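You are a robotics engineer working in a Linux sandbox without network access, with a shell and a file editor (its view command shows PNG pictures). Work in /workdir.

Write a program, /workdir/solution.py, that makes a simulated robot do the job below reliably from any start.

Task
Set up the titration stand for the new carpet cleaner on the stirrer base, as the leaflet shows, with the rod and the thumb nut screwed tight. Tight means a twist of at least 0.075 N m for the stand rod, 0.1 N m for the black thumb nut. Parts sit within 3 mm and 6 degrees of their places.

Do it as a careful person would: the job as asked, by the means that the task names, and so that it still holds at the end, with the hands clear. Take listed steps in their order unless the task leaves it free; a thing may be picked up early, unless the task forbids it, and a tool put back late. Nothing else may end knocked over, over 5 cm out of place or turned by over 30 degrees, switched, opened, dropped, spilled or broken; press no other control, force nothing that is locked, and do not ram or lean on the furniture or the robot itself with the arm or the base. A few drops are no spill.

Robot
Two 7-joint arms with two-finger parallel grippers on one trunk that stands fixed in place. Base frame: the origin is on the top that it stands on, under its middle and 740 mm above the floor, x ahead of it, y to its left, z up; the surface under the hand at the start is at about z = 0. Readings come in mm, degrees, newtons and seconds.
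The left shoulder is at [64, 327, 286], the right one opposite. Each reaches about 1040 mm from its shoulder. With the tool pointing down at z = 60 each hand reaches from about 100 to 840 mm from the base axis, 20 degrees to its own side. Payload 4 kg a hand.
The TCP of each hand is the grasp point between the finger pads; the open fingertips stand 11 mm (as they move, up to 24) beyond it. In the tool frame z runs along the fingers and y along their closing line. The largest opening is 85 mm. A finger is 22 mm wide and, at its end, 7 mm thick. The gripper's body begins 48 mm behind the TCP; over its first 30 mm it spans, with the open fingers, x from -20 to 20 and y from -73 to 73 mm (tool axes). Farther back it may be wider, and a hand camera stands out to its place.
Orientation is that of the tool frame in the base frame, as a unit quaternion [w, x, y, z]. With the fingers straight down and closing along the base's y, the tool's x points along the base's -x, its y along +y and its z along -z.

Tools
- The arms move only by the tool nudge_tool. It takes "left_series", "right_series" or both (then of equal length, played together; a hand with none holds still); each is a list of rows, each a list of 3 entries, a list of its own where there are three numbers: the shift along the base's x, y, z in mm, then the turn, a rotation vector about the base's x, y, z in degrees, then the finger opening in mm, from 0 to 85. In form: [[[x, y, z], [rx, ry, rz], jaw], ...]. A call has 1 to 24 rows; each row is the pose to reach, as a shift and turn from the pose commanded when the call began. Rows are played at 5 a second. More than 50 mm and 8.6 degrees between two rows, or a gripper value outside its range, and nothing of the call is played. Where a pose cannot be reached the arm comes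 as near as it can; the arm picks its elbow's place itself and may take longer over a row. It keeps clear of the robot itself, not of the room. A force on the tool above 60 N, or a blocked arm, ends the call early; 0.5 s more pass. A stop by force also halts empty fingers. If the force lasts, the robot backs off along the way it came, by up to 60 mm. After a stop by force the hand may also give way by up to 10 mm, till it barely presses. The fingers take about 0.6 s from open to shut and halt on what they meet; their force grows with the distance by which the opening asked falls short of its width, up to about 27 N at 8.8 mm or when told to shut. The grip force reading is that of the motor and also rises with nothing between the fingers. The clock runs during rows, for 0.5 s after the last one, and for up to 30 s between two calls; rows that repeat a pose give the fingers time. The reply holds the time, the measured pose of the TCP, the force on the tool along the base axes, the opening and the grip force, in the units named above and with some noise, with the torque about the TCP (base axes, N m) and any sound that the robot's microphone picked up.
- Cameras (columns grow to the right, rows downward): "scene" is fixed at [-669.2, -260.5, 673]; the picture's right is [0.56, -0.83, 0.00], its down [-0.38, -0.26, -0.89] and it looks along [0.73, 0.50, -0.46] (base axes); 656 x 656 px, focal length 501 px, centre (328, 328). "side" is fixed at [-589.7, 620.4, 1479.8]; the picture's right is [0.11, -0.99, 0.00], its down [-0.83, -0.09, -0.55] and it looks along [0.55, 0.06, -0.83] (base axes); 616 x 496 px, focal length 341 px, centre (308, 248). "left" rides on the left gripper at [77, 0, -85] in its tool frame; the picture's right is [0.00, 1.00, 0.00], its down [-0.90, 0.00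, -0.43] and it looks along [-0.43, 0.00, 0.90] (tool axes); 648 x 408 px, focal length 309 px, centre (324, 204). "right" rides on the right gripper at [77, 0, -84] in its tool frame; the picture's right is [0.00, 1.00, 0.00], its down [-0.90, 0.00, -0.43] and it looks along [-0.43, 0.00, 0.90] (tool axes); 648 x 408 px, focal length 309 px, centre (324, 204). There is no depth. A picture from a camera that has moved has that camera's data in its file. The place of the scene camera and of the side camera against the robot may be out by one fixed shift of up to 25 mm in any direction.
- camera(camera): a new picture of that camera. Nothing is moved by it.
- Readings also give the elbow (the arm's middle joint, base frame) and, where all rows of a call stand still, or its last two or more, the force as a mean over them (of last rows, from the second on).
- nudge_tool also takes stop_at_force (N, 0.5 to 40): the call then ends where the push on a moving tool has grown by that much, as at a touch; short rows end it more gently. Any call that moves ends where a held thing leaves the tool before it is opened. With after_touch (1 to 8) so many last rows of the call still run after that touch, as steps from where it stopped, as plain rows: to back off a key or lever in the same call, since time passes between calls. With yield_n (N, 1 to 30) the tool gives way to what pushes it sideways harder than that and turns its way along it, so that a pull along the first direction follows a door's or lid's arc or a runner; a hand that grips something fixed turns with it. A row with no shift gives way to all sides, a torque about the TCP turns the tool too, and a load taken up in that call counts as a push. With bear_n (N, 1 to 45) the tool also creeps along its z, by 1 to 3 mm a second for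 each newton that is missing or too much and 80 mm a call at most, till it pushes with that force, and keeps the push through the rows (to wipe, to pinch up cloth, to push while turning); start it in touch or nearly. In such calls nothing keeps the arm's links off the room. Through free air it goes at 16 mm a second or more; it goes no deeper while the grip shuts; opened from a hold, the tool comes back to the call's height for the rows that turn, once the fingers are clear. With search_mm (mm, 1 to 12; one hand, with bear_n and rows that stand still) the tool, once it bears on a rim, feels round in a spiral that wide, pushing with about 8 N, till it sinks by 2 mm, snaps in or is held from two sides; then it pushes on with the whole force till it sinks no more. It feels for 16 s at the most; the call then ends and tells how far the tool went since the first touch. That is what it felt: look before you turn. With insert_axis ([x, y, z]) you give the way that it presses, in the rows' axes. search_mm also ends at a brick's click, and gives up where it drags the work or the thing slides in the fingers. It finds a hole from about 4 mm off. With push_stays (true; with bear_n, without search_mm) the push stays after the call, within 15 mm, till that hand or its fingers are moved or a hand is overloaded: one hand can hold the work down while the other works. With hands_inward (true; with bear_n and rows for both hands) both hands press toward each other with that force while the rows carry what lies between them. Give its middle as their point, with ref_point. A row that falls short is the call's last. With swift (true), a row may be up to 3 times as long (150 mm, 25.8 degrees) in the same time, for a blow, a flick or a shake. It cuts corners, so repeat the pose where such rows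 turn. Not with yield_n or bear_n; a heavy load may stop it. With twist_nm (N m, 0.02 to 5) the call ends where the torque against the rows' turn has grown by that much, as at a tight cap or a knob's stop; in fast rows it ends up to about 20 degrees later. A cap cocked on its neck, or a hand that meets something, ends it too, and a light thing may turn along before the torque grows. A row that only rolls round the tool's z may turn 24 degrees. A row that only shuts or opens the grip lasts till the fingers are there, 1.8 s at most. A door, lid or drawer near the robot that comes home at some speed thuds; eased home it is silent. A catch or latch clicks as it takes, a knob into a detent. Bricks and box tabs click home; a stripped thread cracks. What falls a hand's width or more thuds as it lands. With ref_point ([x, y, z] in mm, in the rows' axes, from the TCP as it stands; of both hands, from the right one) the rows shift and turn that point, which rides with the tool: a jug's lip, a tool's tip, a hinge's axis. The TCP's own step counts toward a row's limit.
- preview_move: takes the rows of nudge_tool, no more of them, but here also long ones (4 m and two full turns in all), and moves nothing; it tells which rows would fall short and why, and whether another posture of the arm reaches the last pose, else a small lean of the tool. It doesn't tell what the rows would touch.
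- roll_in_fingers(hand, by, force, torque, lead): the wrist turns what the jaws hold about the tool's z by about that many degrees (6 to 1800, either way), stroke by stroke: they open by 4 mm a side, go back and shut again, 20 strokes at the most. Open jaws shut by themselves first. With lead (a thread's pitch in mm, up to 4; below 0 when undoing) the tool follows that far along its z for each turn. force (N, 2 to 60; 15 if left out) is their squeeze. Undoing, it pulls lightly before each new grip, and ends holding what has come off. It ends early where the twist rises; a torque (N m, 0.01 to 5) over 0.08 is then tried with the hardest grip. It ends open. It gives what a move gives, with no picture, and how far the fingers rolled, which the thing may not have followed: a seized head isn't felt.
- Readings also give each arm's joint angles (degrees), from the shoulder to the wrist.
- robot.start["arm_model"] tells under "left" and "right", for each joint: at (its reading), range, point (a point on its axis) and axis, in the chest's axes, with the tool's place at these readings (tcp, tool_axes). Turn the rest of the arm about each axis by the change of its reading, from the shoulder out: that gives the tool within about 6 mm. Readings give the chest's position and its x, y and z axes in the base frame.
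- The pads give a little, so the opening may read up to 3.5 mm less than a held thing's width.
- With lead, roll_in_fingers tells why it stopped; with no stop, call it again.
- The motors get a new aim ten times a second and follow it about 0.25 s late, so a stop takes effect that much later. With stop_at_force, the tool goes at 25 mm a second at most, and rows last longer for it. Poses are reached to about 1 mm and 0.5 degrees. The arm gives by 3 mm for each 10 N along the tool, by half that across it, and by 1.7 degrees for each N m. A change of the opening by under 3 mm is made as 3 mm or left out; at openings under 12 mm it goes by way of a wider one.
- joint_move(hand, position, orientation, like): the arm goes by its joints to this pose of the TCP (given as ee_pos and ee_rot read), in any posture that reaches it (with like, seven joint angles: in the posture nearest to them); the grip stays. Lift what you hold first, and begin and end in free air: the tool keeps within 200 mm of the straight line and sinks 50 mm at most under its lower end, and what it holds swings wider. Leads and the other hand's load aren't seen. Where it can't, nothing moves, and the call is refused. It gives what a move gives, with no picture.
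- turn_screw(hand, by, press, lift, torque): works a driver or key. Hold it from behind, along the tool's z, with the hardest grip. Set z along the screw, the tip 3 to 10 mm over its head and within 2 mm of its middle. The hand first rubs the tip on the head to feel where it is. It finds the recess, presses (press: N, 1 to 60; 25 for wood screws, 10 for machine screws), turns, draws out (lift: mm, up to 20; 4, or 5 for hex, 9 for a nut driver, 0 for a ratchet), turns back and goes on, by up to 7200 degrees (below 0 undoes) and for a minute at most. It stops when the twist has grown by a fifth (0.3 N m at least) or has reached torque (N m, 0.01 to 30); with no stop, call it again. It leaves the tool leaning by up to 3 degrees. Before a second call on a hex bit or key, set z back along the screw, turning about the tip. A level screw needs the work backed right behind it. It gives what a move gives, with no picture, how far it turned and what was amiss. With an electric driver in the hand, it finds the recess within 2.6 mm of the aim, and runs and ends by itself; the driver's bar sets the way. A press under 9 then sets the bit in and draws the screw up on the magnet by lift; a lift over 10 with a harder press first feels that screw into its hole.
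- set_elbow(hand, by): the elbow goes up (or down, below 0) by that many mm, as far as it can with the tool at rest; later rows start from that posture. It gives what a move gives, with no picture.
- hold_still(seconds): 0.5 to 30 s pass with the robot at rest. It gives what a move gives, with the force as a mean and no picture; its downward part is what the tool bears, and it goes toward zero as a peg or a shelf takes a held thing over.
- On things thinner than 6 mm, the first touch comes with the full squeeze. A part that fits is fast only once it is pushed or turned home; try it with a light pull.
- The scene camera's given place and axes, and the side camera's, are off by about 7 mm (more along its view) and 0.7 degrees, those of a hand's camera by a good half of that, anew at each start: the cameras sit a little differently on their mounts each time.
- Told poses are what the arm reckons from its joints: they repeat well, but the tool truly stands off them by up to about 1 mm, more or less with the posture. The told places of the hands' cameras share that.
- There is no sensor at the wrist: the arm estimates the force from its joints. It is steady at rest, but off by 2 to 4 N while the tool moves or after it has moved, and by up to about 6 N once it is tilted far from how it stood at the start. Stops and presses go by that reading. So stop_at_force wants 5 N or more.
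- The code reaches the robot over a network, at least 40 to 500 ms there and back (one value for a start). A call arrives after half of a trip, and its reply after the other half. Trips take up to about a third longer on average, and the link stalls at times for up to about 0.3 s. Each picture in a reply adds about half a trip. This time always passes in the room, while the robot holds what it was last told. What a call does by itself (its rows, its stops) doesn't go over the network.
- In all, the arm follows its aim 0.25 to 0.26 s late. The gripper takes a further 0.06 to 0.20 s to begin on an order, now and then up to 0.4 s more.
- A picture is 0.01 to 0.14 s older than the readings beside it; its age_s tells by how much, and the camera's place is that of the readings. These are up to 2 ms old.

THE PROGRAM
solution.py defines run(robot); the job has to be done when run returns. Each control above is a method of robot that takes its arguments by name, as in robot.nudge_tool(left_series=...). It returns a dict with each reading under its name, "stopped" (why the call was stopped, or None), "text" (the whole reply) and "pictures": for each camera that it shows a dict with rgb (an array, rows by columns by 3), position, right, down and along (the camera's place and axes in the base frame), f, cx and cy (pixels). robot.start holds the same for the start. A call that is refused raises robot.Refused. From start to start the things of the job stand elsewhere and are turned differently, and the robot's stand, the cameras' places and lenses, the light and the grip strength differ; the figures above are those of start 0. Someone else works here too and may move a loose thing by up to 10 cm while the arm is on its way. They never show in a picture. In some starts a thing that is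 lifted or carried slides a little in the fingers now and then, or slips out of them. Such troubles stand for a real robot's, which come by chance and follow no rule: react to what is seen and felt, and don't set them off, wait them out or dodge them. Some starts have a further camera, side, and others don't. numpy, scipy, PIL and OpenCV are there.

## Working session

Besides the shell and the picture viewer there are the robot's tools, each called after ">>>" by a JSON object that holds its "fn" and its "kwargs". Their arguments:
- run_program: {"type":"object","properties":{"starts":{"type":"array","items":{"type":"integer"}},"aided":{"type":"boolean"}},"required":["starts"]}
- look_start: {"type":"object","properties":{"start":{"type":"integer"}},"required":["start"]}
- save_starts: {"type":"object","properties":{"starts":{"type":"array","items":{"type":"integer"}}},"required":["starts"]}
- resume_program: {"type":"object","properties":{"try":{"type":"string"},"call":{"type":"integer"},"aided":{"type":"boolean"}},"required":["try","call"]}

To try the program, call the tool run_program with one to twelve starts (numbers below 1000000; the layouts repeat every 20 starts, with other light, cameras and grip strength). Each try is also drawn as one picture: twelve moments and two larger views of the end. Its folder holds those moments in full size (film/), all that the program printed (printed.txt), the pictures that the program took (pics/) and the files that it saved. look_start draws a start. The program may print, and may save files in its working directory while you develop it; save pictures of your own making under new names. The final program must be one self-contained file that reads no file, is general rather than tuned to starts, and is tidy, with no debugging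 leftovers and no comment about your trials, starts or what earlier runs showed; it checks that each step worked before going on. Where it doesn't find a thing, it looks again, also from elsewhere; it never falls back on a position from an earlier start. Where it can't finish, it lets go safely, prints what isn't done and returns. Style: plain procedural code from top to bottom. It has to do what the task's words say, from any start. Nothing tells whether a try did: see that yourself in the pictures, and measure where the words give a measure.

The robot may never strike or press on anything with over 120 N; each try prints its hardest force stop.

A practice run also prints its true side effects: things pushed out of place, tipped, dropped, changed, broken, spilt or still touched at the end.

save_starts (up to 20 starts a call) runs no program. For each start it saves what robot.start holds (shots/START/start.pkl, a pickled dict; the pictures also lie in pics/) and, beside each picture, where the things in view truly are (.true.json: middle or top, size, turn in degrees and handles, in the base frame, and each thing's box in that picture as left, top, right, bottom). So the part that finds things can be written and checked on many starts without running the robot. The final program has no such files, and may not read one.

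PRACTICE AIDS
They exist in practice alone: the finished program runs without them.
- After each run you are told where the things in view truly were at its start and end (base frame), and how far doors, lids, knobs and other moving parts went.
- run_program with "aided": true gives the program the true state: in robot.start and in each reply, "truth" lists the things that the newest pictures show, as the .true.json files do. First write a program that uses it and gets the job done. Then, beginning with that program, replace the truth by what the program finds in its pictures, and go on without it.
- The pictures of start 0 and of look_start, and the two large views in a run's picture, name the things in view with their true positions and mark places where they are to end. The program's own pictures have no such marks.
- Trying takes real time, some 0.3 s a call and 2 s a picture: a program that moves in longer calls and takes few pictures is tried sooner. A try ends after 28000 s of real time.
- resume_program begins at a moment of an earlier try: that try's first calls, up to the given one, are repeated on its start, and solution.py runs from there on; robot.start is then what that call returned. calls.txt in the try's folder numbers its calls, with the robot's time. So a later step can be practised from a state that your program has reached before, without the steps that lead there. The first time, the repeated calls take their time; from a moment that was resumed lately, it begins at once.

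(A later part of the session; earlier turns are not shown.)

```bash
cd /workdir; cat dev/src/60_sight.py dev/src/55_looks.py dev/src/70_survey.py
```

```text
# ---------------------------------------------------------------- fitting outlines to pictures

def spaced(line, pitch):
    """Evenly spaced points on a polyline, with its direction at each (x, y, z, dx, dy, dz)."""
    run = np.r_[0, np.cumsum(np.linalg.norm(np.diff(line, axis=0), axis=1))]
    count = int(np.clip(run[-1] / pitch + 0.37, 4, 100))
    stops = [(np.arange(count) + share) * run[-1] / count for share in (0.49, 0.51)]
    before, after = (np.stack([np.interp(stop, run, axis) for axis in line.T], -1) for stop in stops)
    return np.c_[(before + after) / 2, unit(after - before)]


def outline(name, eye):
    """Points on the edges of a thing that can show to an eye, in the thing's frame."""
    look = LOOKS[name]
    lines = list(look.get("lines", []))
    for solid in look.get("solids", SHAPES[name]):
        top, bottom = rim(solid), rim(solid, -1)
        sideways = np.cross(solid[0][:3, 2], solid[0][:3, 3] - eye)
        spread = unit(top - eye) @ sideways
        lines += [top, bottom] + [np.array([top[i], bottom[i]]) for i in (spread.argmin(), spread.argmax())]
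    return np.vstack([spaced(line, min(2.0, np.ptp(line, axis=0).max() / 5)) for line in lines])


def take_picture(hand):
    """A picture from a hand's camera, once the arm has settled."""
    state["readings"] = state["robot"].hold_still(seconds=0.5)
    state["last"] = state["robot"].camera(camera=hand); keep(hand); return view_of(hand, state["last"]["pictures"][hand])  # dev
    return view_of(hand, state["robot"].camera(camera=hand)["pictures"][hand])


def view_of(hand, picture):
    pose = at(*picture["position"])
    pose[:3, :3] = Rotation.from_matrix(np.array([picture["right"], picture["down"], picture["along"]]).T).as_matrix()
    tool = measured(hand)
    balls = np.vstack([PALM[:11], fingers(max(opening_of(hand), 0))])
    screens = arm_solids(hand, joints_of(hand))[:2] + arm_solids(other(hand), joints_of(other(hand)))
    return dict(hand=hand, pose=pose, tool=tool,
                focal=picture["f"], centre=np.array([picture["cx"], picture["cy"]]) - 0.5,
                image=cv2.GaussianBlur(picture["rgb"].astype(np.float32), (0, 0), 0.7),
                balls=np.c_[apply(tool, balls[:, :3]), balls[:, 3]], screens=screens)


def camera_pose(view, mount=None):
    """Where a picture was taken from. The mount is how far the camera sits off its told place."""
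    arm = state[view["hand"]]
    return at(*arm["shift"]) @ view["pose"] @ offset(arm["mount"] if mount is None else mount)


def project(view, points, mount=None):
    local = apply(np.linalg.inv(camera_pose(view, mount)), points)
    return view["centre"] + view["focal"] * local[..., :2] / np.maximum(local[..., 2:], 1e-3)


def sample(image, pixels):
    """The picture's values at a two-dimensional array of pixels."""
    return cv2.remap(image, pixels.astype(np.float32), None, cv2.INTER_LINEAR, borderMode=cv2.BORDER_REPLICATE)


def in_sight(view, points, solids):
    """Which points lie in the picture and are hidden neither by the solids nor by the robot."""
    eye = camera_pose(view)[:3, 3]
    seen = np.all(np.abs(project(view, points) - view["centre"]) < view["centre"] - 4, axis=-1)
    rays = eye - points
    gaps = view["balls"][:, :3] - eye
    along = np.clip(-unit(rays) @ gaps.T, 0, np.linalg.norm(rays, axis=1, keepdims=True) - 4)
    aside = (gaps ** 2).sum(-1) + along ** 2 + 2 * along * (unit(rays) @ gaps.T)
    seen &= np.all(aside > (view["balls"][:, 3] + 2.5) ** 2, axis=1)
    for solid in solids + view["screens"]:
        pose, half = solid[:2]
        start, way = (points - pose[:3, 3]) @ pose[:3, :3], rays @ pose[:3, :3] + 1e-9
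        ends = (-half - start) / way, (half - start) / way
        enter, leave = np.minimum(*ends).max(1).clip(0), np.maximum(*ends).min(1).clip(None, 1)
        hit = seen & (enter < leave)
        if hit.any():
            passing = points[hit] + rays[hit] * np.linspace(enter[hit], leave[hit], 11)[..., None]
            seen[hit] = distance(passing, [solid]).min(0) > -0.25
    return seen


def screens_for(name):
    """The solids that can hide a thing: glass does not."""
    return obstacles(without=[name, "beaker"])


def find_edges(view, pixels, normals, reach, line_width):
    """Where the picture has an edge (or a bright line) along each normal, and how marked it is."""
    lag = 2 if line_width is None else int(round(2 * line_width))
    steps = np.arange(-int(2 * reach) - 1 - lag, int(2 * reach) + 2 + lag) / 2
    along = normals[:, None, ::-1] * [1, -1]
    profile = sum(sample(view["image"], pixels[:, None] + normals[:, None] * steps[:, None] + along * side)
                  for side in (-1, 0, 1)) / 3
    before, middle, after = profile[:, :-2 * lag], profile[:, lag:-lag], profile[:, 2 * lag:]
    if line_width is None:
        strength = np.linalg.norm(after - before, axis=-1)
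    else:
        strength = (middle - (before + after) / 2 - np.abs(after - before) / 4).mean(-1) * 2
    steps = steps[lag + 1:-lag - 1]
    before, middle, after = strength[:, :-2], strength[:, 1:-1], strength[:, 2:]
    peaks = np.where((middle >= before) & (middle > after), middle.clip(0), 0)
    best = np.arange(len(pixels)), (np.sqrt(peaks) * np.exp(-0.5 * (steps / reach) ** 2)).argmax(1)
    fine = (before - after)[best] / np.minimum((before + after - 2 * middle)[best], -1e-6) / 4
    return steps[best[1]] + fine.clip(-0.25, 0.25), peaks[best] / (2.5 + 0.05 * profile.mean((1, 2)))


def level_frame(name, pose):
    """A level frame in a thing: its own if it stands, one along its axis if it lies."""
    if not is_lying(pose):
        return np.eye(4)
    middle = apply(pose, [0, 0, height_of(name) / 2])
    return np.linalg.inv(pose) @ at(*middle, np.degrees(np.arctan2(pose[1, 2], pose[0, 2])))


def fit(name, pose, views, freedom, reaches=WIDE, about=None, calibrate=False):
    """Move a thing until its outline lies on the pictures' edges.

    The freedom tells how far it may be off along and about the axes of a frame in the thing; the
    reaches, in pixels, how far edges are sought in each round. Gives the pose and the share of the
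    visible outline that the pictures bear out (nan if it is hidden). Calibrating fits the mount too.
    """
    solids, about = screens_for(name), level_frame(name, pose) if about is None else about
    arm = state[views[0]["hand"]]
    spread = np.r_[freedom, MOUNT_FREEDOM if calibrate else []]
    spread[5] *= name not in ROUND or is_lying(about)
    change = np.r_[np.zeros(6), arm["mount"] if calibrate else []]
    free = np.nonzero(spread)[0]

    def pose_for(trial):
        return pose @ about @ offset(trial) @ np.linalg.inv(about)

    def pixels_of(view, points, trial):
        return project(view, apply(pose_for(trial), points), trial[6:] if calibrate else None)

    for reach in reaches:
        now, rows, misses, weights = pose_for(change), [], [], []
        for view in views:
            eye = apply(np.linalg.inv(now), camera_pose(view)[:3, 3])
            points = outline(name, eye)
            own = [] if name == "beaker" else placed(now, LOOKS[name].get("solids", SHAPES[name]))
            points = points[in_sight(view, apply(now, points[:, :3]), solids + own)]
            if len(points) < 16:
                continue
            pixels = pixels_of(view, points[:, :3], change)
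            normals = unit(pixels_of(view, points[:, :3] + 0.1 * points[:, 3:], change) - pixels)[:, ::-1] * [1, -1]
            width = 1.5 + view["focal"] / np.linalg.norm(eye - [0, 0, 60]) if name == "beaker" else None
            miss, strength = find_edges(view, pixels, normals, reach, width)
            moved = [pixels_of(view, points[:, :3], change + 0.01 * step) for step in np.eye(len(change))[free]]
            rows.append(((np.array(moved) - pixels) * normals).sum(-1).T / 0.01)
            misses.append(miss)
            weights.append(np.clip(strength - 0.7, 0, 1))
        if not rows:
            return pose, np.nan
        rows, misses, weights = np.vstack(rows), np.concatenate(misses), np.concatenate(weights)
        step = np.zeros(len(free))
        for _ in range(8):
            trust = weights / (1 + ((misses - rows @ step) / (reach / 4)) ** 2)
            step = np.linalg.solve(rows.T * trust @ rows + np.diag(spread[free] ** -2.0),
                                   rows.T * trust @ misses - change[free] / spread[free] ** 2)
        change[free] += step
        if calibrate:
            arm["mount"] = change[6:].copy()
    state["res"] = misses - rows @ step, weights  # dev
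    return pose_for(change), np.sum(weights * (np.abs(misses - rows @ step) < 1.2)) / (len(weights) + 8)


# ---------------------------------------------------------------- how the things look

def rim(solid, level=1):
    """The closed line round a solid's top (level 1) or bottom (level -1)."""
    pose, half, corner, _ = solid
    angles = np.radians(np.arange(2.5, 363, 5))
    out = np.c_[np.cos(angles), np.sin(angles)]
    return apply(pose, np.c_[np.sign(out) * (half[:2] - corner) + out * corner, np.full(len(out), level * half[2])])


def circle(radius, z, x=0.0, y=0.0):
    return rim(cylinder(radius, z, z, x, y))


def row(x, y, z, count=8):
    """Points on a line; each coordinate is one value or a pair for the two ends."""
    return np.stack([np.linspace(*np.resize(value, 2), count) for value in (x, y, z)], -1)


def arc(radius, z, first, last, bulge=0.0):
    """Points on an arc round the z axis, which may bulge out into a spout on the x axis."""
    angles = np.arange(first, last + 1, 2.5)
    radius = radius + bulge * np.clip(1 - np.abs(angles) / 21, 0, 1)
    return np.c_[radius * np.cos(np.radians(angles)), radius * np.sin(np.radians(angles)), np.full(len(angles), z)]


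# Brightness, red over green and blue over green (logarithms, against the table's), and how far each may stray.
COLOURS = {
    "table": ((0, 0, 0), (0.6, 0.1, 0.08)),
    "white": ((0.85, 0.18, 0.07), (0.35, 0.14, 0.18)),
    "grey": ((0.35, 0.16, 0.13), (0.3, 0.1, 0.1)),
    "plain": ((0.3, 0.17, 0.07), (1.5, 0.2, 0.2)),
    "dark": ((-0.65, 0.19, 0.11), (0.65, 0.11, 0.12)),
    "red": ((-0.1, 0.95, -0.07), (0.7, 0.42, 0.3)),
    "orange": ((0, 0.75, -0.65), (0.7, 0.3, 0.35)),
    "yellow": ((0.4, 0.3, -0.85), (0.6, 0.25, 0.55)),
    "green": ((0.1, -0.62, -0.4), (0.7, 0.4, 0.28)),
    "blue": ((0, -0.19, 0.33), (0.7, 0.18, 0.17)),
    "navy": ((-0.3, 0.1, 0.65), (0.7, 0.2, 0.35)),
}


def vial_look(colour, first, last):
    """A vial has a coloured cap, and a plain label whose print runs between two angles."""
    stretches = [("plain", 1, -157.5, -22.5), ("ink", 1, first, last),
                 ("ink", -1, first - 9, first - 1.5), ("ink", 1, first + 1.5, first + 9),
                 ("ink", 1, last - 9, last - 1.5), ("ink", -1, last + 1.5, last + 9)]
    return dict(spots=[(colour, 1, circle(7, 66)), (colour, -0.5, circle(17, 66))], fallen=(90, colour, 55, 64),
                mark=[(kind, weight, np.vstack([arc(12.5, z, start, end) for z in (26.5, 28, 29.5)]))
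                      for kind, weight, start, end in stretches])


# For each thing: spots where a colour is expected (weight above 0) or ruled out (below 0), all points of
# a spot at one height; edges besides those of its solids; and solids, where it looks unlike its shape.
# A round part may have a mark, spots that tell how it is turned about its axis; fallen gives the angle
# at which it lies on the table, and a colour with the stretch of the axis that has it.
LOOKS = {
    "stand": dict(
        spots=[("white", 0.25, rim(box(140, 170, DECK, DECK, corner=70))), ("dark", 0.25, circle(32.3, 57, y=RING_Y)),
               ("yellow", 0.3, circle(15.3, 60, CUP_X, CUP_Y)), ("green", 0.3, circle(15.3, 60, -CUP_X, CUP_Y))],
        solids=[box(159.3, 189.1, 4.3, 44.1), cylinder(35, 46, 57, y=RING_Y, wall=5.4),
                cylinder(2.95, 46, 148.8, y=29.1),
                cylinder(17.35, 46, 60.8, CUP_X, CUP_Y, wall=4.1), cylinder(17.35, 46, 60.8, -CUP_X, CUP_Y, wall=4.1)],
        lines=[circle(29.6, 57, y=RING_Y), circle(13.2, 60.8, CUP_X, CUP_Y), circle(13.2, 60.8, -CUP_X, CUP_Y)]),
    "rack": dict(
        spots=[("grey", 0.25, row((-120, 120), y, RACK_TOP, 16)) for y in (-15, 15)]
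        + [("blue", 0.25, circle(12, 120)), ("navy", 0.2, circle(4, 115, 50)), ("orange", 0.2, circle(3, 115, 100))],
        solids=[box(260, 40, 86, RACK_TOP), RACK[1]]),
    "leaflet": dict(
        spots=[("white", 0.5, row((-205, 205), 11, 10)), ("white", -0.4, row((-205, 205), -4, 10))]
        + [("white", weight, row(x, (25, 45), 50))
           for x, weight in ((-218, -0.2), (-202, 0.25), (202, 0.25), (218, -0.2))],
        lines=list(apply(turn(0, -27.0), [row(-210, 0, (0, 297)), row(210, 0, (0, 297)), row((-210, 210), 0, 0)])),
        solids=[]),
    "stand rod": dict(
        spots=[("table", weight, circle(radius, z)) for z in (30, 150) for weight, radius in ((-0.5, 3), (0.6, 14))],
        fallen=(90, "plain", 5, 150)),
    "long red spacer": dict(
        spots=[("red", 0.7, circle(9.3, 81)), ("red", 0.3, circle(4, 40)), ("red", -0.5, circle(17, 81))],
        lines=[circle(6.6, 81.3)], fallen=(90, "red", 5, 76)),
    "beaker": dict(
        spots=[("glint", 1, circle(29.9, 80)), ("glint", 0.5, circle(26, 2)),
               ("glint", -0.6, circle(37, 80)), ("glint", -0.6, circle(23, 80))],
        solids=[], lines=[arc(29.9, 80.3, -180, 180, 4.7), circle(26.1, 2)], fallen=(88, "plain", 5, 76),
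        mark=[("glint", 1, arc(29.9, 80.3, -12.5, 12.5, 4.7)), ("glint", -1, arc(29.9, 80.3, -12.5, 12.5))]),
    "stir bar": dict(
        spots=[("white", 1, row((-11, 11), 0, 5)), ("white", -1, rim(box(42, 19, 5, 5, corner=9.5)))],
        solids=[], lines=[np.c_[[15.2, 9.5, -9.5, -15.2, -15.2, -9.5, 9.5, 15.2, 15.2],
                                [0.9, 2.8, 2.8, 0.9, -0.9, -2.8, -2.8, -0.9, 0.9], np.full(9, 4.0)]]),
    "electrode head": dict(
        spots=[("white", 1, rim(box(50, 127, 20, 20))), ("white", -0.6, rim(box(70, 147, 20, 20))),
               ("white", -0.15, circle(3, 20, 0, 51.6)), ("white", -0.15, circle(7.5, 20, -14.3, -47))],
        lines=[circle(radius, 20.3, x, y) for radius, x, y in (
            (6.4, 0, 51.6), (3.3, 0, 10.5), (7.8, 0, -20.5), (10.1, -14.3, -47), (6.3, 15.6, -47.55))]),
    "temperature probe": dict(fallen=(90, "orange", 86, 116)),
    "pH electrode": dict(fallen=(88, "navy", 89, 119)),
    "short black spacer": dict(
        spots=[("dark", 0.7, circle(8, 49)), ("dark", 0.3, circle(6, 15)), ("dark", -0.7, circle(16.5, 49))],
        lines=[circle(6.6, 49)], fallen=(90, "dark", 5, 44)),
    "burette": dict(
        mark=[("green", 1, row(0, (10, 17), 44.5)), ("green", -1, row(0, (21, 24), 44.5))],
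        fallen=(92, "green", 40, 52)),
    "burette arm": dict(
        spots=[("white", 1, rim(box(23, 95, 12, 12))), ("white", -0.6, rim(box(40, 112, 12, 12))),
               ("white", -0.2, circle(3, 12, 0, 36)), ("white", -0.2, circle(3, 12, 0, -36))],
        lines=[circle(7.35, 12, 0, 36), circle(7.35, 12, 0, -36)]),
    "thumb nut": dict(
        spots=[("dark", 1, circle(11, 20)), ("dark", -0.8, circle(20, 20))],
        solids=[cylinder(14.9, 6, 20.2), cylinder(10.5, 0, 6)], lines=[circle(3.5, 20.2)], fallen=(90, "dark", 4, 16)),
    "funnel": dict(
        solids=[cylinder(18.2, 38.6, 48.1), cylinder(3, 0, 18)], lines=[circle(16.5, 48.1)],
        fallen=(67, "blue", 15, 42)),
    "yellow vial": vial_look("yellow", -147.8, -31.5),
    "green vial": vial_look("green", -144.5, -36.2),
}
# The parts whose outline does not show how they are turned about their axis.
ROUND = [name for name, part in PARTS.items() if "same" not in part] + VIALS
MOUNT_FREEDOM = (3, 3, 5, 0.4, 0.4, 0.4)
FLAT = (8, 8, 0, 0, 0, 8)
WIDE, NARROW = (9, 6, 4, 2.5, 1.5), (4, 3, 2, 1.5)
SURE = 0.3


# ---------------------------------------------------------------- looking round

# Bearings and distances from each shoulder, from which the hand cameras cover the table.
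FAN = {"left": [(-15, 290), (15, 290), (45, 290), (30, 580), (7, 580), (-16, 580), (-40, 580), (-72, 330)],
       "right": [(-20, 330), (10, 330), (40, 330), (75, 250), (55, 540), (25, 580)]}
# Rolls, elevations and distances from which each hand camera looks at the stand.
ORBIT = [(-135, 70, 270), (-70, 60, 270), (0, 88, 250), (0, 55, 270), (70, 60, 270), (135, 70, 270)]
AHEAD = np.array([400.0, 100.0, 0.0])
# Loose parts in the order of the search: those that are found rule out places for the less marked ones.
LOOSE = ["electrode head", "burette arm", "long red spacer", "yellow vial", "green vial", "short black spacer",
         "thumb nut", "beaker", "stir bar"]


def look_from(hand, pose):
    """A list with the picture from a tool pose; it is empty where the hand cannot safely get there."""
    if clearance(pose, hand_balls(hand), surroundings(hand)) < 30:
        return []
    try:
        travel(hand, pose)
    except Trouble:
        return []
    return [take_picture(hand)]


def look_at(hand, target, span, elevation, roll):
    """Look at a point from a distance; from farther or lower where the hand cannot get there.

    With no roll, the camera looks away from the shoulder.
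    """
    for lower in (0, 20):
        facing = at(*target, bearing_to(hand, at(*target)) + 180 + roll) @ turn(1, elevation - lower - 64.5) @ DOWN
        for back in (span, span + 50, span + 100):
            views = look_from(hand, facing @ at(*(back * np.array([0.43, 0, -0.903]) - CAMERA)))
            if views:
                return views
    return []


def look_round(target, span, elevation, count):
    """Pictures of a point from several sides, by the nearer hand as far as it gets there."""
    views = []
    for hand in sorted(HANDS, key=lambda hand: abs(np.linalg.norm(target - SHOULDER[hand]) - 480)):
        for roll in (-135, -45, 45, 135, 90, 0, -90):
            if len(views) < count and not state[hand]["load"]:
                park(other(hand))
                views += look_at(hand, target, span, elevation, roll)
    return views


def sweep_table(swing_by=0.0, lean=25.0):
    views = []
    for hand in HANDS:
        park(other(hand))
        for bearing, out in FAN[hand]:
            views += look_from(hand, near_shoulder(hand, bearing + swing_by, out, 350 if out > 500 else 380, lean))
    return views


def find_stand():
    views = []
    for hand, bearing, out in (("left", -45, 290), ("left", -20, 290), ("left", -60, 400), ("right", 40, 330)):
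        views += look_from(hand, near_shoulder(hand, bearing, out, 380, 25))
        if views and find("stand", views[-1:], AHEAD, 500):
            return views
    raise Trouble("the stirrer base was not found")


def calibrate(views):
    """Fit each camera's mount to its pictures of the stand, and make both arms agree on the stand's place."""
    fitted = {}
    for hand in HANDS:
        own = [view for view in views if view["hand"] == hand]
        if own:
            pose, support = fit("stand", world["stand"], own, (8, 8, 0.5, 0, 0, 8), (14, 10, 7, 5, 3, 2, 1.5, 1.5),
                                calibrate=True)
            note("calibrate", hand, len(own), "%.2f" % support, miss("stand", pose), state[hand]["mount"])  # dev
            if support > 0.5:
                fitted[hand] = pose
            else:
                state[hand]["mount"] = np.zeros(6)
    if fitted:
        mean = np.mean(list(fitted.values()), axis=0)
        world["stand"] = at(*mean[:2, 3], 0, heading(mean))
    for hand, pose in fitted.items():
        change = world["stand"][:3, 3] - pose[:3, 3]
        state[hand]["shift"] = state[hand]["shift"] + change
        state[hand]["aim"] = at(*change) @ state[hand]["aim"]
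    return len(fitted) == 2


def find_all(names, views, fallen=False):
    """Find things all over the table, with more pictures from elsewhere where some are missing."""
    for swing_by, lean in ((12, 10), (-10, 35), (None, None)):
        names = [name for name in names if not find(name, views, apply(world["stand"], [-100, 0, 0]), 520, fallen)]
        if not names:
            return
        if lean:
            views += sweep_table(swing_by, lean)
    raise Trouble("not found: " + ", ".join(names))


def find_furniture(views):
    """Find the rack, and with it the parts in its slots, and the leaflet."""
    find_all(["rack", "leaflet"], views)
    for name, part in PARTS.items():
        if "slot" in part:
            world[name] = world["rack"] @ part["slot"]
    state["clutter"] = CLUTTER


def survey():
    """Find the stand, calibrate both hand cameras on it, and find everything else on the table."""
    for hand in HANDS:
        draw_in(hand)
    views = find_stand() + sweep_table()
    calibrate(views)
    find_furniture(views)
    close_views = []
    for hand in HANDS[::-1]:
        park(other(hand))
        for roll, elevation, span in ORBIT:
            close_views += look_at(hand, apply(world["stand"], [0, 0, DECK]), span, elevation, roll)
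    if not calibrate(views + close_views):
        raise Trouble("the stirrer base could not be measured")
    find_furniture(views)
    find_all(LOOSE, views)


def recognise(name, pose, views, freedom=FLAT):
    """Whether the pictures show a thing at about this pose; if so, note where it is exactly."""
    pose, support = fit(name, pose, views, freedom)
    note("    recognise", name, "%.2f" % support, miss(name, pose))  # dev
    seen = support > (0.36 if name == "beaker" or is_lying(pose) else 0.52)
    if seen:
        world[name] = pose
    return seen


def is_near(name, views, reach):
    """Whether the pictures show a thing in its seat or slot, or on the table, near where it is thought to be."""
    if world[name][2, 3] > 3 and not is_lying(world[name]):
        if name == "stir bar" and any(shows_bar_in_beaker(view) for view in views):
            return True
        if name != "stir bar" and recognise(name, world[name], views):
            if "mark" in LOOKS[name]:
                world[name] = turned_to_mark(name, world[name], views)
            return True
    return find(name, views, middle_of(name), reach, fallen=True)


def look_closely(name):
    """Look at a thing from all round, to be sure of how it lies and how it is turned. False if it is not there."""
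    views = look_round(middle_of(name), 240, 58, 4)
    return not views or is_near(name, views, 25)


def look_for(name):
    """Find a thing that is not where it was thought to be: first close by, then all over the table."""
    stand, views = world["stand"], look_round(middle_of(name), 360, 72, 4)
    if not (views and is_near(name, views, 230) and look_closely(name)):
        find_all([name], sweep_table(), fallen=True)
        if not look_closely(name):
            raise Trouble(f"the {name} was not found")
    for part in seated:
        world[part] = world["stand"] @ np.linalg.inv(stand) @ world[part]


def lose(name):
    """Note that a thing has to be looked for, and break off the step."""
    lost.append(name)
    raise Trouble(f"the {name} is not where it was")


def is_in_view(name, view):
    """Whether a picture would show a good part of a thing."""
    return in_sight(view, apply(world[name], balls_of(SHAPES[name])[:, :3]), screens_for(name)).mean() > 0.4


def check_neighbours(name, view):
    """Make sure that the loose things round a part are still where its grip was planned for."""
    for thing in LOOSE:
        if thing != name and thing not in seated and apart(world[thing], world[name])[0] < 150:
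            if is_in_view(thing, view) and fit(thing, world[thing], [view], FLAT)[1] < 0.2:
                lose(thing)


def check_place(name, view):
    """Measure a part afresh, and make sure that it is still where its grip was planned for."""
    before = world[name]
    if not recognise(name, before, [view]) and is_in_view(name, view):
        lose(name)
    if max(apart(world[name], before)) > 5:
        raise Trouble(f"the {name} has shifted")


def check_stand(view):
    """Measure the stand and its head afresh; what is on them goes along. Tells whether the picture showed both."""
    before = world["stand"]
    pose, support = fit("stand", before, [view], (1, 1, 0, 0, 0, 0.5), NARROW)
    note("    stand %.2f" % support, (np.linalg.inv(before) @ pose)[:2, 3], "%.2f" % heading(np.linalg.inv(before) @ pose))  # dev
    if support < 0.2 and is_in_view("stand", view):
        lose("stand")
    if support > 0.45:
        for name in ["stand"] + seated:
            world[name] = pose @ np.linalg.inv(before) @ world[name]
    head = "electrode head"
    return head in seated and recognise(head, world[head], [view], (0.5, 0.5, 0, 0, 0, 0.5)) and support > 0.45
```

```bash
cd /workdir; cat dev/src/30_body.py dev/src/40_move.py dev/src/50_plan.py
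```

```text
# ---------------------------------------------------------------- the robot's body

SHOULDER = {"left": np.array([60.0, 330.0, 286.0]), "right": np.array([60.0, -330.0, 286.0])}
SIGNS = {"left": np.array([-1, 1, 1, 1, 1, 1, 1]), "right": np.array([1, 1, -1, 1, -1, 1, -1])}
UPPER_ARM, FOREARM, WRIST = 420.8, 314.4, 309.5
LOWEST = np.array([-175, -126, -175, 2, -175, -117, -175])
HIGHEST = np.array([175, 126, 175, 145, 175, 117, 175])
SWIVELS = np.array([0.0, -15, 15, -30, 30, -50, 50])
DOWN = turn(1, 180.0)
CAMERA = np.array([77.0, 0.0, -85.0])

TABLE = [box(4000, 4000, -100, 0)]
TRUNK = [cylinder(50.5, 0, 46), box(68, 68, 46, 88, corner=8), box(204, 54, 88, 105, x=-28, corner=7),
         link([0, 0, 110], [-165, 0, 840], 20), cylinder(70, 820, 1200, x=-160)]
TRUNK += [cylinder(52, 0, 340, *SHOULDER[hand][:2]) for hand in HANDS]
PALM = np.array(
    [(x, y, -60, 12) for x in (-8, 8) for y in (-26, -9, 9, 26)]
    + [(0, y, -84, 24) for y in (-30, 0, 30)]
    + [(0, 0, -z, 40) for z in (120, 150, 185, 225, 265)]
    + [(-45, y, -z, 14) for y in (-6, 6) for z in (96, 111)]
    + [(x, y, -z, 12) for x in (73, 90) for y in (-6, 6) for z in (94, 107)] + [(55, 0, -120, 18)]
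    + [(x, y, -155, 18) for x in (42, 66) for y in (-29, 0, 29)], float)


def finger_reach(opening):
    """How far the fingertips stand beyond the TCP."""
    return np.sqrt(57.15 ** 2 - (opening / 2 - 5.5) ** 2) - 32.85


def fingers(opening):
    """Balls that fill both fingers with their linkages, in the tool's frame."""
    tip, inner = finger_reach(opening), opening / 2
    balls = [(x, inner + 3.5, tip - back, 3.5) for x in (-7.5, 0, 7.5) for back in (3.5, 10, 17)]
    balls += [(x, inner + 6, tip - back, 6) for x in (-6, 6) for back in (25, 34)]
    for share in np.linspace(0, 1, 4):
        y, z = (1 - share) * np.array([inner + 21, tip - 52]) + share * np.array([56 + opening / 12, -72])
        balls += [(-9, y, z, 10), (9, y, z, 10)]
    return np.vstack([balls, np.array(balls) * [1, -1, 1, 1]])


def forward(hand, joints):
    """Elbow, wrist and tool pose for joint angles (one set or many)."""
    angles = np.moveaxis(np.asarray(joints, float) * SIGNS[hand], -1, 0)
    elbow = at(*SHOULDER[hand]) @ turn(2, angles[0]) @ turn(1, angles[1]) @ turn(2, angles[2]) @ at(z=UPPER_ARM)
    wrist = elbow @ turn(1, angles[3]) @ at(z=FOREARM)
    tool = wrist @ turn(2, angles[4]) @ turn(1, angles[5]) @ turn(2, angles[6]) @ at(z=WRIST, yaw=180)
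    return elbow[..., :3, 3], wrist[..., :3, 3], tool


def zyz_angles(frames):
    first = np.arctan2(frames[..., 1, 2], frames[..., 0, 2])
    second = np.arccos(np.clip(frames[..., 2, 2], -1, 1))
    third = np.arctan2(frames[..., 2, 1], -frames[..., 2, 0])
    return np.degrees(np.stack([first, second, third], -1))


def postures(hand, poses, swivels=SWIVELS):
    """Joint angles for tool poses, for each swivel of the elbow away from straight up."""
    poses = poses[..., None, :, :]
    wrist = poses[..., :3, 3] - WRIST * poses[..., :3, 2] - SHOULDER[hand]
    span = np.linalg.norm(wrist, axis=-1, keepdims=True)
    along = wrist / span
    above = unit(UP - along * along[..., 2:])
    swivel = np.radians(swivels)[:, None] + 1e-4
    out = above * np.cos(swivel) + np.cross(along, above) * np.sin(swivel)
    cosine = np.clip((UPPER_ARM ** 2 + span ** 2 - FOREARM ** 2) / (2 * UPPER_ARM * span), -1, 1)
    upper = along * cosine + out * np.sqrt(1 - cosine ** 2)
    lower = unit(wrist - UPPER_ARM * upper)
    hinge = np.cross(out, along)
    shoulder = zyz_angles(np.stack([np.cross(hinge, upper), hinge, upper], -1))
    shoulder = np.where(np.abs(shoulder[..., 2:]) > 90, wrapped(shoulder * [1, -1, 1] + [180, 0, 180]), shoulder)
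    bend = np.degrees(np.arccos(np.clip((upper * lower).sum(-1, keepdims=True), -1, 1)))
    forearm = np.stack([np.cross(hinge, lower), hinge, lower], -2)
    return np.concatenate([shoulder, bend, zyz_angles(forearm @ poses[..., :3, :3] * [-1, -1, 1])], -1) * SIGNS[hand]


def arm_gap(hand, joints, balls, solids):
    """Least gap from the arm's links to the solids, and from the hand to its own upper arm."""
    elbow, wrist, tool = forward(hand, joints)
    upper = SHOULDER[hand] + (elbow - SHOULDER[hand])[..., None, :] * np.linspace(0.45, 1, 5)[:, None]
    lower = elbow[..., None, :] + (wrist - elbow)[..., None, :] * np.linspace(0.2, 1, 5)[:, None]
    gap = distance(np.concatenate([upper, lower], -2), solids, 200.0).min(-1) - 58
    points = apply(tool, balls[:, :3]) - SHOULDER[hand]
    axis = unit(elbow - SHOULDER[hand])[..., None, :]
    points = points - axis * np.clip((points * axis).sum(-1, keepdims=True), 0, UPPER_ARM)
    return np.minimum(gap, (np.linalg.norm(points, axis=-1) - balls[:, 3]).min(-1) - 55)


def posture_costs(hand, poses, solids):
    """How awkward each posture is: near a limit, elbow swung out, or close to something."""
    joints = postures(hand, poses)
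    room = np.minimum(joints - LOWEST, HIGHEST - joints) - [5, 5, 5, 0, 5, 5, 12]
    room[..., 3] = np.minimum(joints[..., 3] - 18, 143 - joints[..., 3])
    cost = np.exp(-np.maximum(room, 0) / 7).sum(-1) * 2 + (SWIVELS / 35) ** 2 + (joints[..., 6] / 220) ** 2
    usable = room.min(-1) > 0
    if usable.any():
        gap = arm_gap(hand, joints[usable], PALM[::2], solids)
        cost[usable] += np.where(gap > 12, 3 * np.exp(-np.maximum(gap, 0) / 35), np.inf)
    return joints, np.where(usable, cost, np.inf)


def other(hand):
    return HANDS[hand == "left"]


def arm_solids(hand, joints):
    """The solids of an arm: upper arm, forearm and hand."""
    elbow, wrist, tool = forward(hand, joints)
    return [link(SHOULDER[hand], elbow + 45 * unit(elbow - SHOULDER[hand]), 58),
            link(elbow, wrist + 45 * unit(wrist - elbow), 55)] + placed(
        tool, [cylinder(50, -WRIST, -100), box(160, 150, -175, -45, x=22), box(44, 150, -45, 25)])


def obstacles(without=()):
    """The solids of the trunk, the bounds of the work space and everything on the table."""
    solids = list(TRUNK)
    if "stand" in world:
        solids += placed(world["stand"], BOUNDS)
    for name, pose in world.items():
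        if name not in without:
            solids += placed(pose, SHAPES[name])
    return solids


# ---------------------------------------------------------------- moving

CLUTTER = 85.0      # no loose part stands higher than this
DETOURS = [apply(turn(2, bearing), [out, 0, up])
           for bearing in np.arange(0.0, 360, 45) for out, up in ((70, 30), (130, 120), (220, 60), (220, 240))]


def measured(hand):
    readings = state["readings"]
    w, x, y, z = readings[hand + "_ee_rot"]
    pose = at(*(readings[hand + "_ee_pos"] + state[hand]["shift"]))
    pose[:3, :3] = Rotation.from_quat([x, y, z, w]).as_matrix()
    return pose


def joints_of(hand):
    return np.array(state["readings"][hand + "_joint angles"])


def opening_of(hand):
    return state["readings"][hand + "_opening"]


def check_arrival(hand, goal):
    off, askew = apart(measured(hand), goal)
    if state["readings"]["stopped"] or off > 6 or askew > 3:
        state[hand]["aim"] = measured(hand)
        note("  arrival", hand, off, askew, state["readings"]["stopped"], state["readings"]["text"][:400])  # dev
        raise Trouble(state["readings"]["stopped"] or f"the {hand} hand did not get where it was sent")
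    state[hand]["aim"] = goal


def slide(hand, goal, jaw=None, step=40.0, hold=0, force=None):
    """Move in a straight line. With a force the move ends at a touch; tells whether it did."""
    arm = state[hand]
    arm["jaw"] = arm["jaw"] if jaw is None else float(jaw)
    shift, twist = step_between(arm["aim"], goal)
    count = int(np.ceil(max(np.linalg.norm(shift) / step, np.linalg.norm(twist) / 8.4, 1)))
    if count + hold > 24:
        part_way = arm["aim"] @ offset(np.r_[shift @ arm["aim"][:3, :3], twist @ arm["aim"][:3, :3]] * 20 / count)
        return slide(hand, part_way, step=step * 1.001, force=force) or slide(hand, goal, None, step, hold, force)
    shares = list(np.arange(1, count + 1) / count) + [1.0] * hold
    rows = [[(shift * share).tolist(), (twist * share).tolist(), arm["jaw"]] for share in shares]
    options = {} if force is None else {"stop_at_force": force}
    state["readings"] = state["robot"].nudge_tool(**{hand + "_series": rows}, **options)
    left = (goal[:3, 3] - measured(hand)[:3, 3]) @ unit(shift)
    if force is not None and (state["readings"]["stopped"] or left > 3):
        arm["aim"] = at(*(-left * unit(shift))) @ goal if state["readings"]["stopped"] else goal
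        if apart(arm["aim"], measured(hand))[0] > 1.2 and state["readings"]["stopped"]:
            arm["aim"] = measured(hand)
        return True
    check_arrival(hand, goal)
    return False


def rise(hand, height, step=25.0):
    slide(hand, raised(state[hand]["aim"], height), step=step)


def set_jaw(hand, opening, hold=1):
    slide(hand, state[hand]["aim"], jaw=opening, hold=hold)


def hand_balls(hand):
    """Balls that fill the hand and what it holds, in the tool's frame."""
    balls = [PALM, fingers(max(opening_of(hand), 0))]
    if state[hand]["load"]:
        name, pose = state[hand]["load"]
        balls.append(balls_of(placed(pose, SHAPES[name])))
    return np.vstack(balls)


def surroundings(hand):
    return obstacles() + arm_solids(other(hand), joints_of(other(hand)))


def is_free(hand, start, end, balls, solids, needs):
    """Whether the arm stays clear on the direct way between two postures.

    Near each end the gaps may be as small as they are there; they must grow with the distance.
    """
    corners = apply(forward(hand, np.linspace(start, end, 9))[2], [[0, 0, 100], [100, 0, -90]])
    length = np.linalg.norm(np.diff(corners, axis=0), axis=-1).max(-1).sum()
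    joints = np.linspace(start, end, int(length / 14) + 2)
    gaps = gaps_at(hand, joints, balls, solids)
    way = np.linspace(0, length, len(joints))[:, None] * 0.1
    return np.all(gaps >= np.minimum(needs[2], np.minimum(needs[0] + way, needs[1] + way[::-1]) - 3))


def gaps_at(hand, joints, balls, solids):
    """For each posture: the hand's gap to the solids, the arm's, and the hand's height over the clutter."""
    tools = forward(hand, joints)[2]
    lowest = (apply(tools, balls[:, :3])[..., 2] - balls[:, 3]).min(-1)
    return np.stack([clearance(tools, balls, solids), arm_gap(hand, joints, PALM[::2], solids),
                     lowest - state["clutter"]], -1)


def route(hand, target, margin, detours):
    """Postures that lead to the target posture through free air, or None. Detours are shifts from either end to try."""
    solids, balls = surroundings(hand), hand_balls(hand)
    nodes = np.array([joints_of(hand), target])
    wanted = np.array([margin, margin, 15.0])
    vias = []
    for joints in nodes:
        tool = forward(hand, joints)[2]
        inward = unit((SHOULDER[hand] - tool[:3, 3]) * [1, 1, 0])
        shifts = [inward * back + UP * up for up, back in ((60, 0), (140, 0), (230, 0), (140, 120), (260, 120))]
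        vias += [at(*shift) @ tool for shift in shifts + detours]
        facing = at(*SHOULDER[hand][:2], 0, np.degrees(np.arctan2(-inward[1], -inward[0])))
        roll = np.clip(joints[6] * SIGNS[hand][6], -150, 150)
        vias += [facing @ at(out, 0, up, 180) @ DOWN @ turn(2, roll) for out, up in ((250, 440), (340, 510))]
    joints, costs = posture_costs(hand, np.array(vias), solids)
    vias = joints[np.arange(len(vias)), costs.argmin(-1)][np.isfinite(costs.min(-1))]
    if len(vias):
        nodes = np.vstack([nodes, vias[np.all(gaps_at(hand, vias, balls, solids) > 0.6 * wanted, axis=-1)]])
    gaps = gaps_at(hand, nodes, balls, solids)
    effort = np.linalg.norm((nodes[:, None] - nodes) * [1, 1, 0.6, 1, 0.4, 0.4, 0.3], axis=-1)
    effort += 20 * (1 - np.eye(len(nodes)))
    queue, reached = [(0.0, 0.0, [0])], set()
    while queue:
        _, spent, path = heapq.heappop(queue)
        here = path[-1]
        if here in reached or (here and not is_free(
                hand, nodes[path[-2]], nodes[here], balls, solids, (gaps[path[-2]], gaps[here], wanted))):
            continue
        if here == 1:
            return nodes[path]
        reached.add(here)
        for onward in set(range(len(nodes))) - reached:
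            total = spent + effort[here, onward]
            heapq.heappush(queue, (total + effort[onward, 1], total, path + [onward]))
    return None


def swing(hand, start, end, goal):
    """Go by the joints; in halves where the tool would stray far from the straight line, or the move is refused."""
    points = forward(hand, np.linspace(start, end, 9))[2][:, :3, 3]
    stray = np.linalg.norm(points - np.linspace(points[0], points[-1], 9), axis=1).max()
    if stray < 130 and points[:, 2].min() > points[[0, -1], 2].min() - 25:
        position = (goal[:3, 3] - state[hand]["shift"]).tolist()
        x, y, z, w = Rotation.from_matrix(goal[:3, :3]).as_quat().tolist()
        try:
            state["readings"] = state["robot"].joint_move(
                hand=hand, position=position, orientation=[w, x, y, z], like=end.tolist())
            check_arrival(hand, goal)
            return
        except state["robot"].Refused:
            note("  refused", hand, start, end)  # dev
            if np.abs(end - start).max() < 20:
                slide(hand, goal)
                return
    middle = (start + end) / 2
    swing(hand, start, middle, forward(hand, middle)[2])
    swing(hand, middle, end, goal)


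def travel(hand, goal, swivel=None):
    """Bring the tool to a pose through free air."""
    if swivel is None:
        joints, costs = posture_costs(hand, goal[None], surroundings(hand))
        if not np.isfinite(costs.min()):
            raise Trouble(f"a place is out of the {hand} hand's reach")
        swivel = SWIVELS[costs.argmin()]
    for margin, detours in ((30.0, []), (18.0, []), (10.0, []), (18.0, DETOURS), (10.0, DETOURS)):
        path = route(hand, postures(hand, goal, np.array([swivel]))[0], margin, detours)
        if path is not None:
            break
    else:
        raise Trouble(f"the {hand} arm finds no free way")
    for i in range(1, len(path)):
        swing(hand, path[i - 1], path[i], goal if i == len(path) - 1 else forward(hand, path[i])[2])


def near_shoulder(hand, bearing, out, up, lean=0.0, roll=0.0):
    """A tool pose on a bearing from the shoulder; unrolled, the camera is on the far side."""
    return at(*SHOULDER[hand][:2], 0, bearing) @ at(out, 0, up) @ turn(1, -lean) @ turn(2, 180 + roll) @ DOWN


def bearing_to(hand, pose):
    x, y = pose[:2, 3] - SHOULDER[hand][:2]
    return np.degrees(np.arctan2(y, x))


def rest_pose(hand):
    """Where a hand waits: swung outward from the stand, as far as the wall allows."""
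    outward = 1 if hand == "left" else -1
    for away in range(0, 140, 5):
        pose = near_shoulder(hand, bearing_to(hand, world["stand"]) + outward * away, 270, 400)
        if (np.linalg.inv(world["stand"]) @ pose)[1, 3] > ROOM_BEHIND - 150:
            break
    return pose


def park(hand):
    pose = rest_pose(hand)
    if np.linalg.norm(measured(hand)[:3, 3] - pose[:3, 3]) > 30:
        travel(hand, pose, 0.0)


def draw_in(hand):
    """Lift the hand and bring it close to its shoulder."""
    rise(hand, max(0.0, 380 - state[hand]["aim"][2, 3]))
    close = state[hand]["aim"].copy()
    close[:3, 3] = near_shoulder(hand, bearing_to(hand, close), 250, 400)[:3, 3]
    slide(hand, close)




# ---------------------------------------------------------------- choosing grips

TILTS = np.array([0.0] + [side * tilt for tilt in (6, 12, 18, 24, 36, 48, 60, 72, 84) for side in (1, -1)])
YAWS = np.arange(0.0, 360, 15)
BAR_DROP = 40.0     # the fingers reach no deeper into the beaker


def grip_on(width, point, yaw, tilt, pose=np.eye(4)):
    """The tool's pose in a part's frame, drawn back far enough for the fingertips to clear what the part rests on."""
    grip = at(0, *point, yaw) @ turn(1, -tilt) @ DOWN
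    across, sideways, along, level = np.abs((pose @ grip)[2] - [0, 0, 0, 0.0 if is_lying(pose) else pose[2, 3]])
    depth = (level - 1.8 - 11 * across - (width / 2 + 12) * sideways) / max(along, 0.1)
    return grip @ at(z=np.clip(depth, 16 * sideways - 3, 12) - finger_reach(width))


def free_height(name, pose, solids):
    """How far a part must be over this pose to be clear of everything on its way up."""
    heights = np.arange(20.0, 320, 5)
    gaps = clearance(np.array([raised(pose, h) for h in heights]), balls_of(SHAPES[name]), solids)
    tight = np.nonzero(gaps < 6)[0]
    return max(40.0, heights[tight[-1]] + 16) if len(tight) else 40.0


def stroke_costs(poses, width, opening, height, solids, own):
    """For each hand, the cost of each tool pose with the straight way up from it, and the best swivel."""
    jaws = np.vstack([fingers(width), fingers(opening)])
    from_above = (np.abs(poses[..., 2, 1]) < 0.55) & (poses[..., 2, 2] < 0) & (clearance(poses, jaws, TABLE) > 1)
    gap = np.where(from_above, clearance(poses, PALM, TABLE + own), 0)
    for level in np.arange(0, height + 12, 12):
        free = gap > 1.5
        if free.any():
            gap[free] = np.minimum(gap[free], clearance(raised(poses[free], level), np.vstack([PALM, jaws]), solids))
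    free = gap > 1.5
    costs, swivels = {}, {}
    for hand in HANDS:
        costs[hand], swivels[hand] = np.full(gap.shape, np.inf), np.zeros(gap.shape)
        if free.any():
            around = solids + arm_solids(other(hand), postures(other(hand), rest_pose(other(hand)))[0])
            low_joints, low = posture_costs(hand, poses[free], around)
            high_joints, high = posture_costs(hand, raised(poses[free], height), around)
            cost = np.where(np.abs(high_joints - low_joints)[..., 4:].max(-1) < 60, (low + high) / 2, np.inf)
            costs[hand][free] = cost.min(-1) + 10 * np.exp(-gap[free] / 4) + np.exp(-gap[free] / 15)
            for pose in [pose for user, pose in mishaps if user == hand]:
                costs[hand] += 3 * np.exp(-(((poses - pose)[..., :3, :] / [0.6, 0.6, 0.6, 40]) ** 2).sum((-1, -2)))
            swivels[hand][free] = SWIVELS[cost.argmin(-1)]
    return costs, swivels


def plan_move(name, goal, same, without=None):
    """Choose the hand and the grip with which a part goes from where it is to the goal, or give None."""
    part, start, solids = PARTS[name], world[name], obstacles(without=[name, without])
    yaws, points = np.array(part.get("closing", YAWS), float), [(part["width"], point) for point in part["grips"]]
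    if is_lying(start):
        yaws = YAWS + np.round(np.degrees(np.arctan2(start[2, 1], start[2, 0])))
        points = [(width, (0, z)) for width, z in part["lying"]]
    turned = (yaws[None, :] - yaws[:, None]) % 360
    allowed = np.where(np.isin(turned, same), 0, np.inf) if same else 0
    top = apply(start, balls_of(part["solids"])[:, :3])[:, 2].max() + 12
    leaning = (TILTS / (11 if name == "stir bar" else 46)) ** 2 + (TILTS != 0) * 0.5
    best = dict(cost=np.inf)
    for rank, (width, point) in enumerate(points):
        grip_level = apply(start, [0, *point])[2]
        above = max(top + 45, CLUTTER + 30) - grip_level
        lift = max(free_height(name, start, solids), above, CLUTTER + 15 - start[2, 3])
        hover = max(free_height(name, goal, solids), height_of(name) - point[1] + 45, CLUTTER + 15 - goal[2, 3])
        grips = np.array([[grip_on(width, point, yaw, tilt, start) for yaw in yaws] for tilt in TILTS])
        puts = stroke_costs(goal @ grips, width, width + 8, hover, solids, placed(goal, part["solids"]))
        for spare, penalty in ((18, 1.5 * rank), (8, 1.5 * rank + 2)):
            if best["cost"] < penalty + 3:
                continue
            picks = stroke_costs(start @ grips, width, width + spare, lift, solids, placed(start, part["solids"]))
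            slant = (np.degrees(np.arccos(-(start @ grips)[..., 2, 2].clip(-1, 1))) / 28) ** 2
            slant += 12 * np.abs((start @ grips)[..., 2, 1]) + leaning[:, None] * (not is_lying(goal)) + penalty
            for hand in HANDS:
                total = (picks[0][hand] + slant)[:, :, None] + puts[0][hand][:, None, :] + allowed
                t, i, j = np.unravel_index(total.argmin(), total.shape)
                if total[t, i, j] < best["cost"]:
                    best = dict(cost=total[t, i, j], hand=hand, grip=grips[t, i], turn=turned[i, j], width=width,
                                opening=width + spare, low=top + 15 - grip_level, above=above, lift=lift,
                                hover=hover, swivels=(picks[1][hand][t, i], puts[1][hand][t, j]))
                    best.update(tilt=TILTS[t], point=point)  # dev
    return best if np.isfinite(best["cost"]) else None


def plan_to_seat(name, without=None):
    goal = raised(seat_of(name), BAR_DROP if name == "stir bar" else 0)
    return plan_move(name, goal, PARTS[name].get("same"), without)


def free_places(name):
    """Places on the table beside the stand with room all round, the roomiest first."""
    places = np.array([world["stand"] @ at(x, y) for x in range(-400, 251, 50) for y in range(-200, 151, 50)])
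    room = np.minimum(distance(places[:, :3, 3] + 30 * UP, obstacles(without=[name]), 130.0),
                      distance(places[:, :3, 3] + 150 * UP, obstacles(without=[name]), 130.0))
    far = np.linalg.norm(places[:, :2, 3] - world["stand"][:2, 3], axis=1)
    return places[np.argsort(far / 12 - room)[:6]]


def resting_places(name):
    """Where a part can be set down for a while: upright in its slot or on the table, else lying as it does."""
    places = free_places(name)
    upright = [world["rack"] @ PARTS[name]["slot"]] if "slot" in PARTS[name] else list(places)
    centred = at(*-middle_of(name)[:2]) @ world[name]
    lying = [at(*place[:3, 3], yaw) @ centred for place in places[:4] for yaw in (0, 60, -60) if is_lying(centred)]
    return upright + lying


def plan_making_way(name):
    """With no grip that leads to the seat: a move of the part itself, or of a neighbour, to another place."""
    loose = {name} | {thing for thing in LOOSE if thing not in seated}
    for mover in sorted(loose, key=lambda thing: apart(world[thing], world[name])[0])[:4]:
        if mover == name or plan_to_seat(name, without=mover):
            for place in resting_places(mover):
                plan = apart(place, world[mover])[0] > 20 and plan_move(mover, place, (0,) if is_lying(place) else None)
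                if plan:
                    return mover, plan, place
    raise Trouble(f"no grip on the {name} was found")
```

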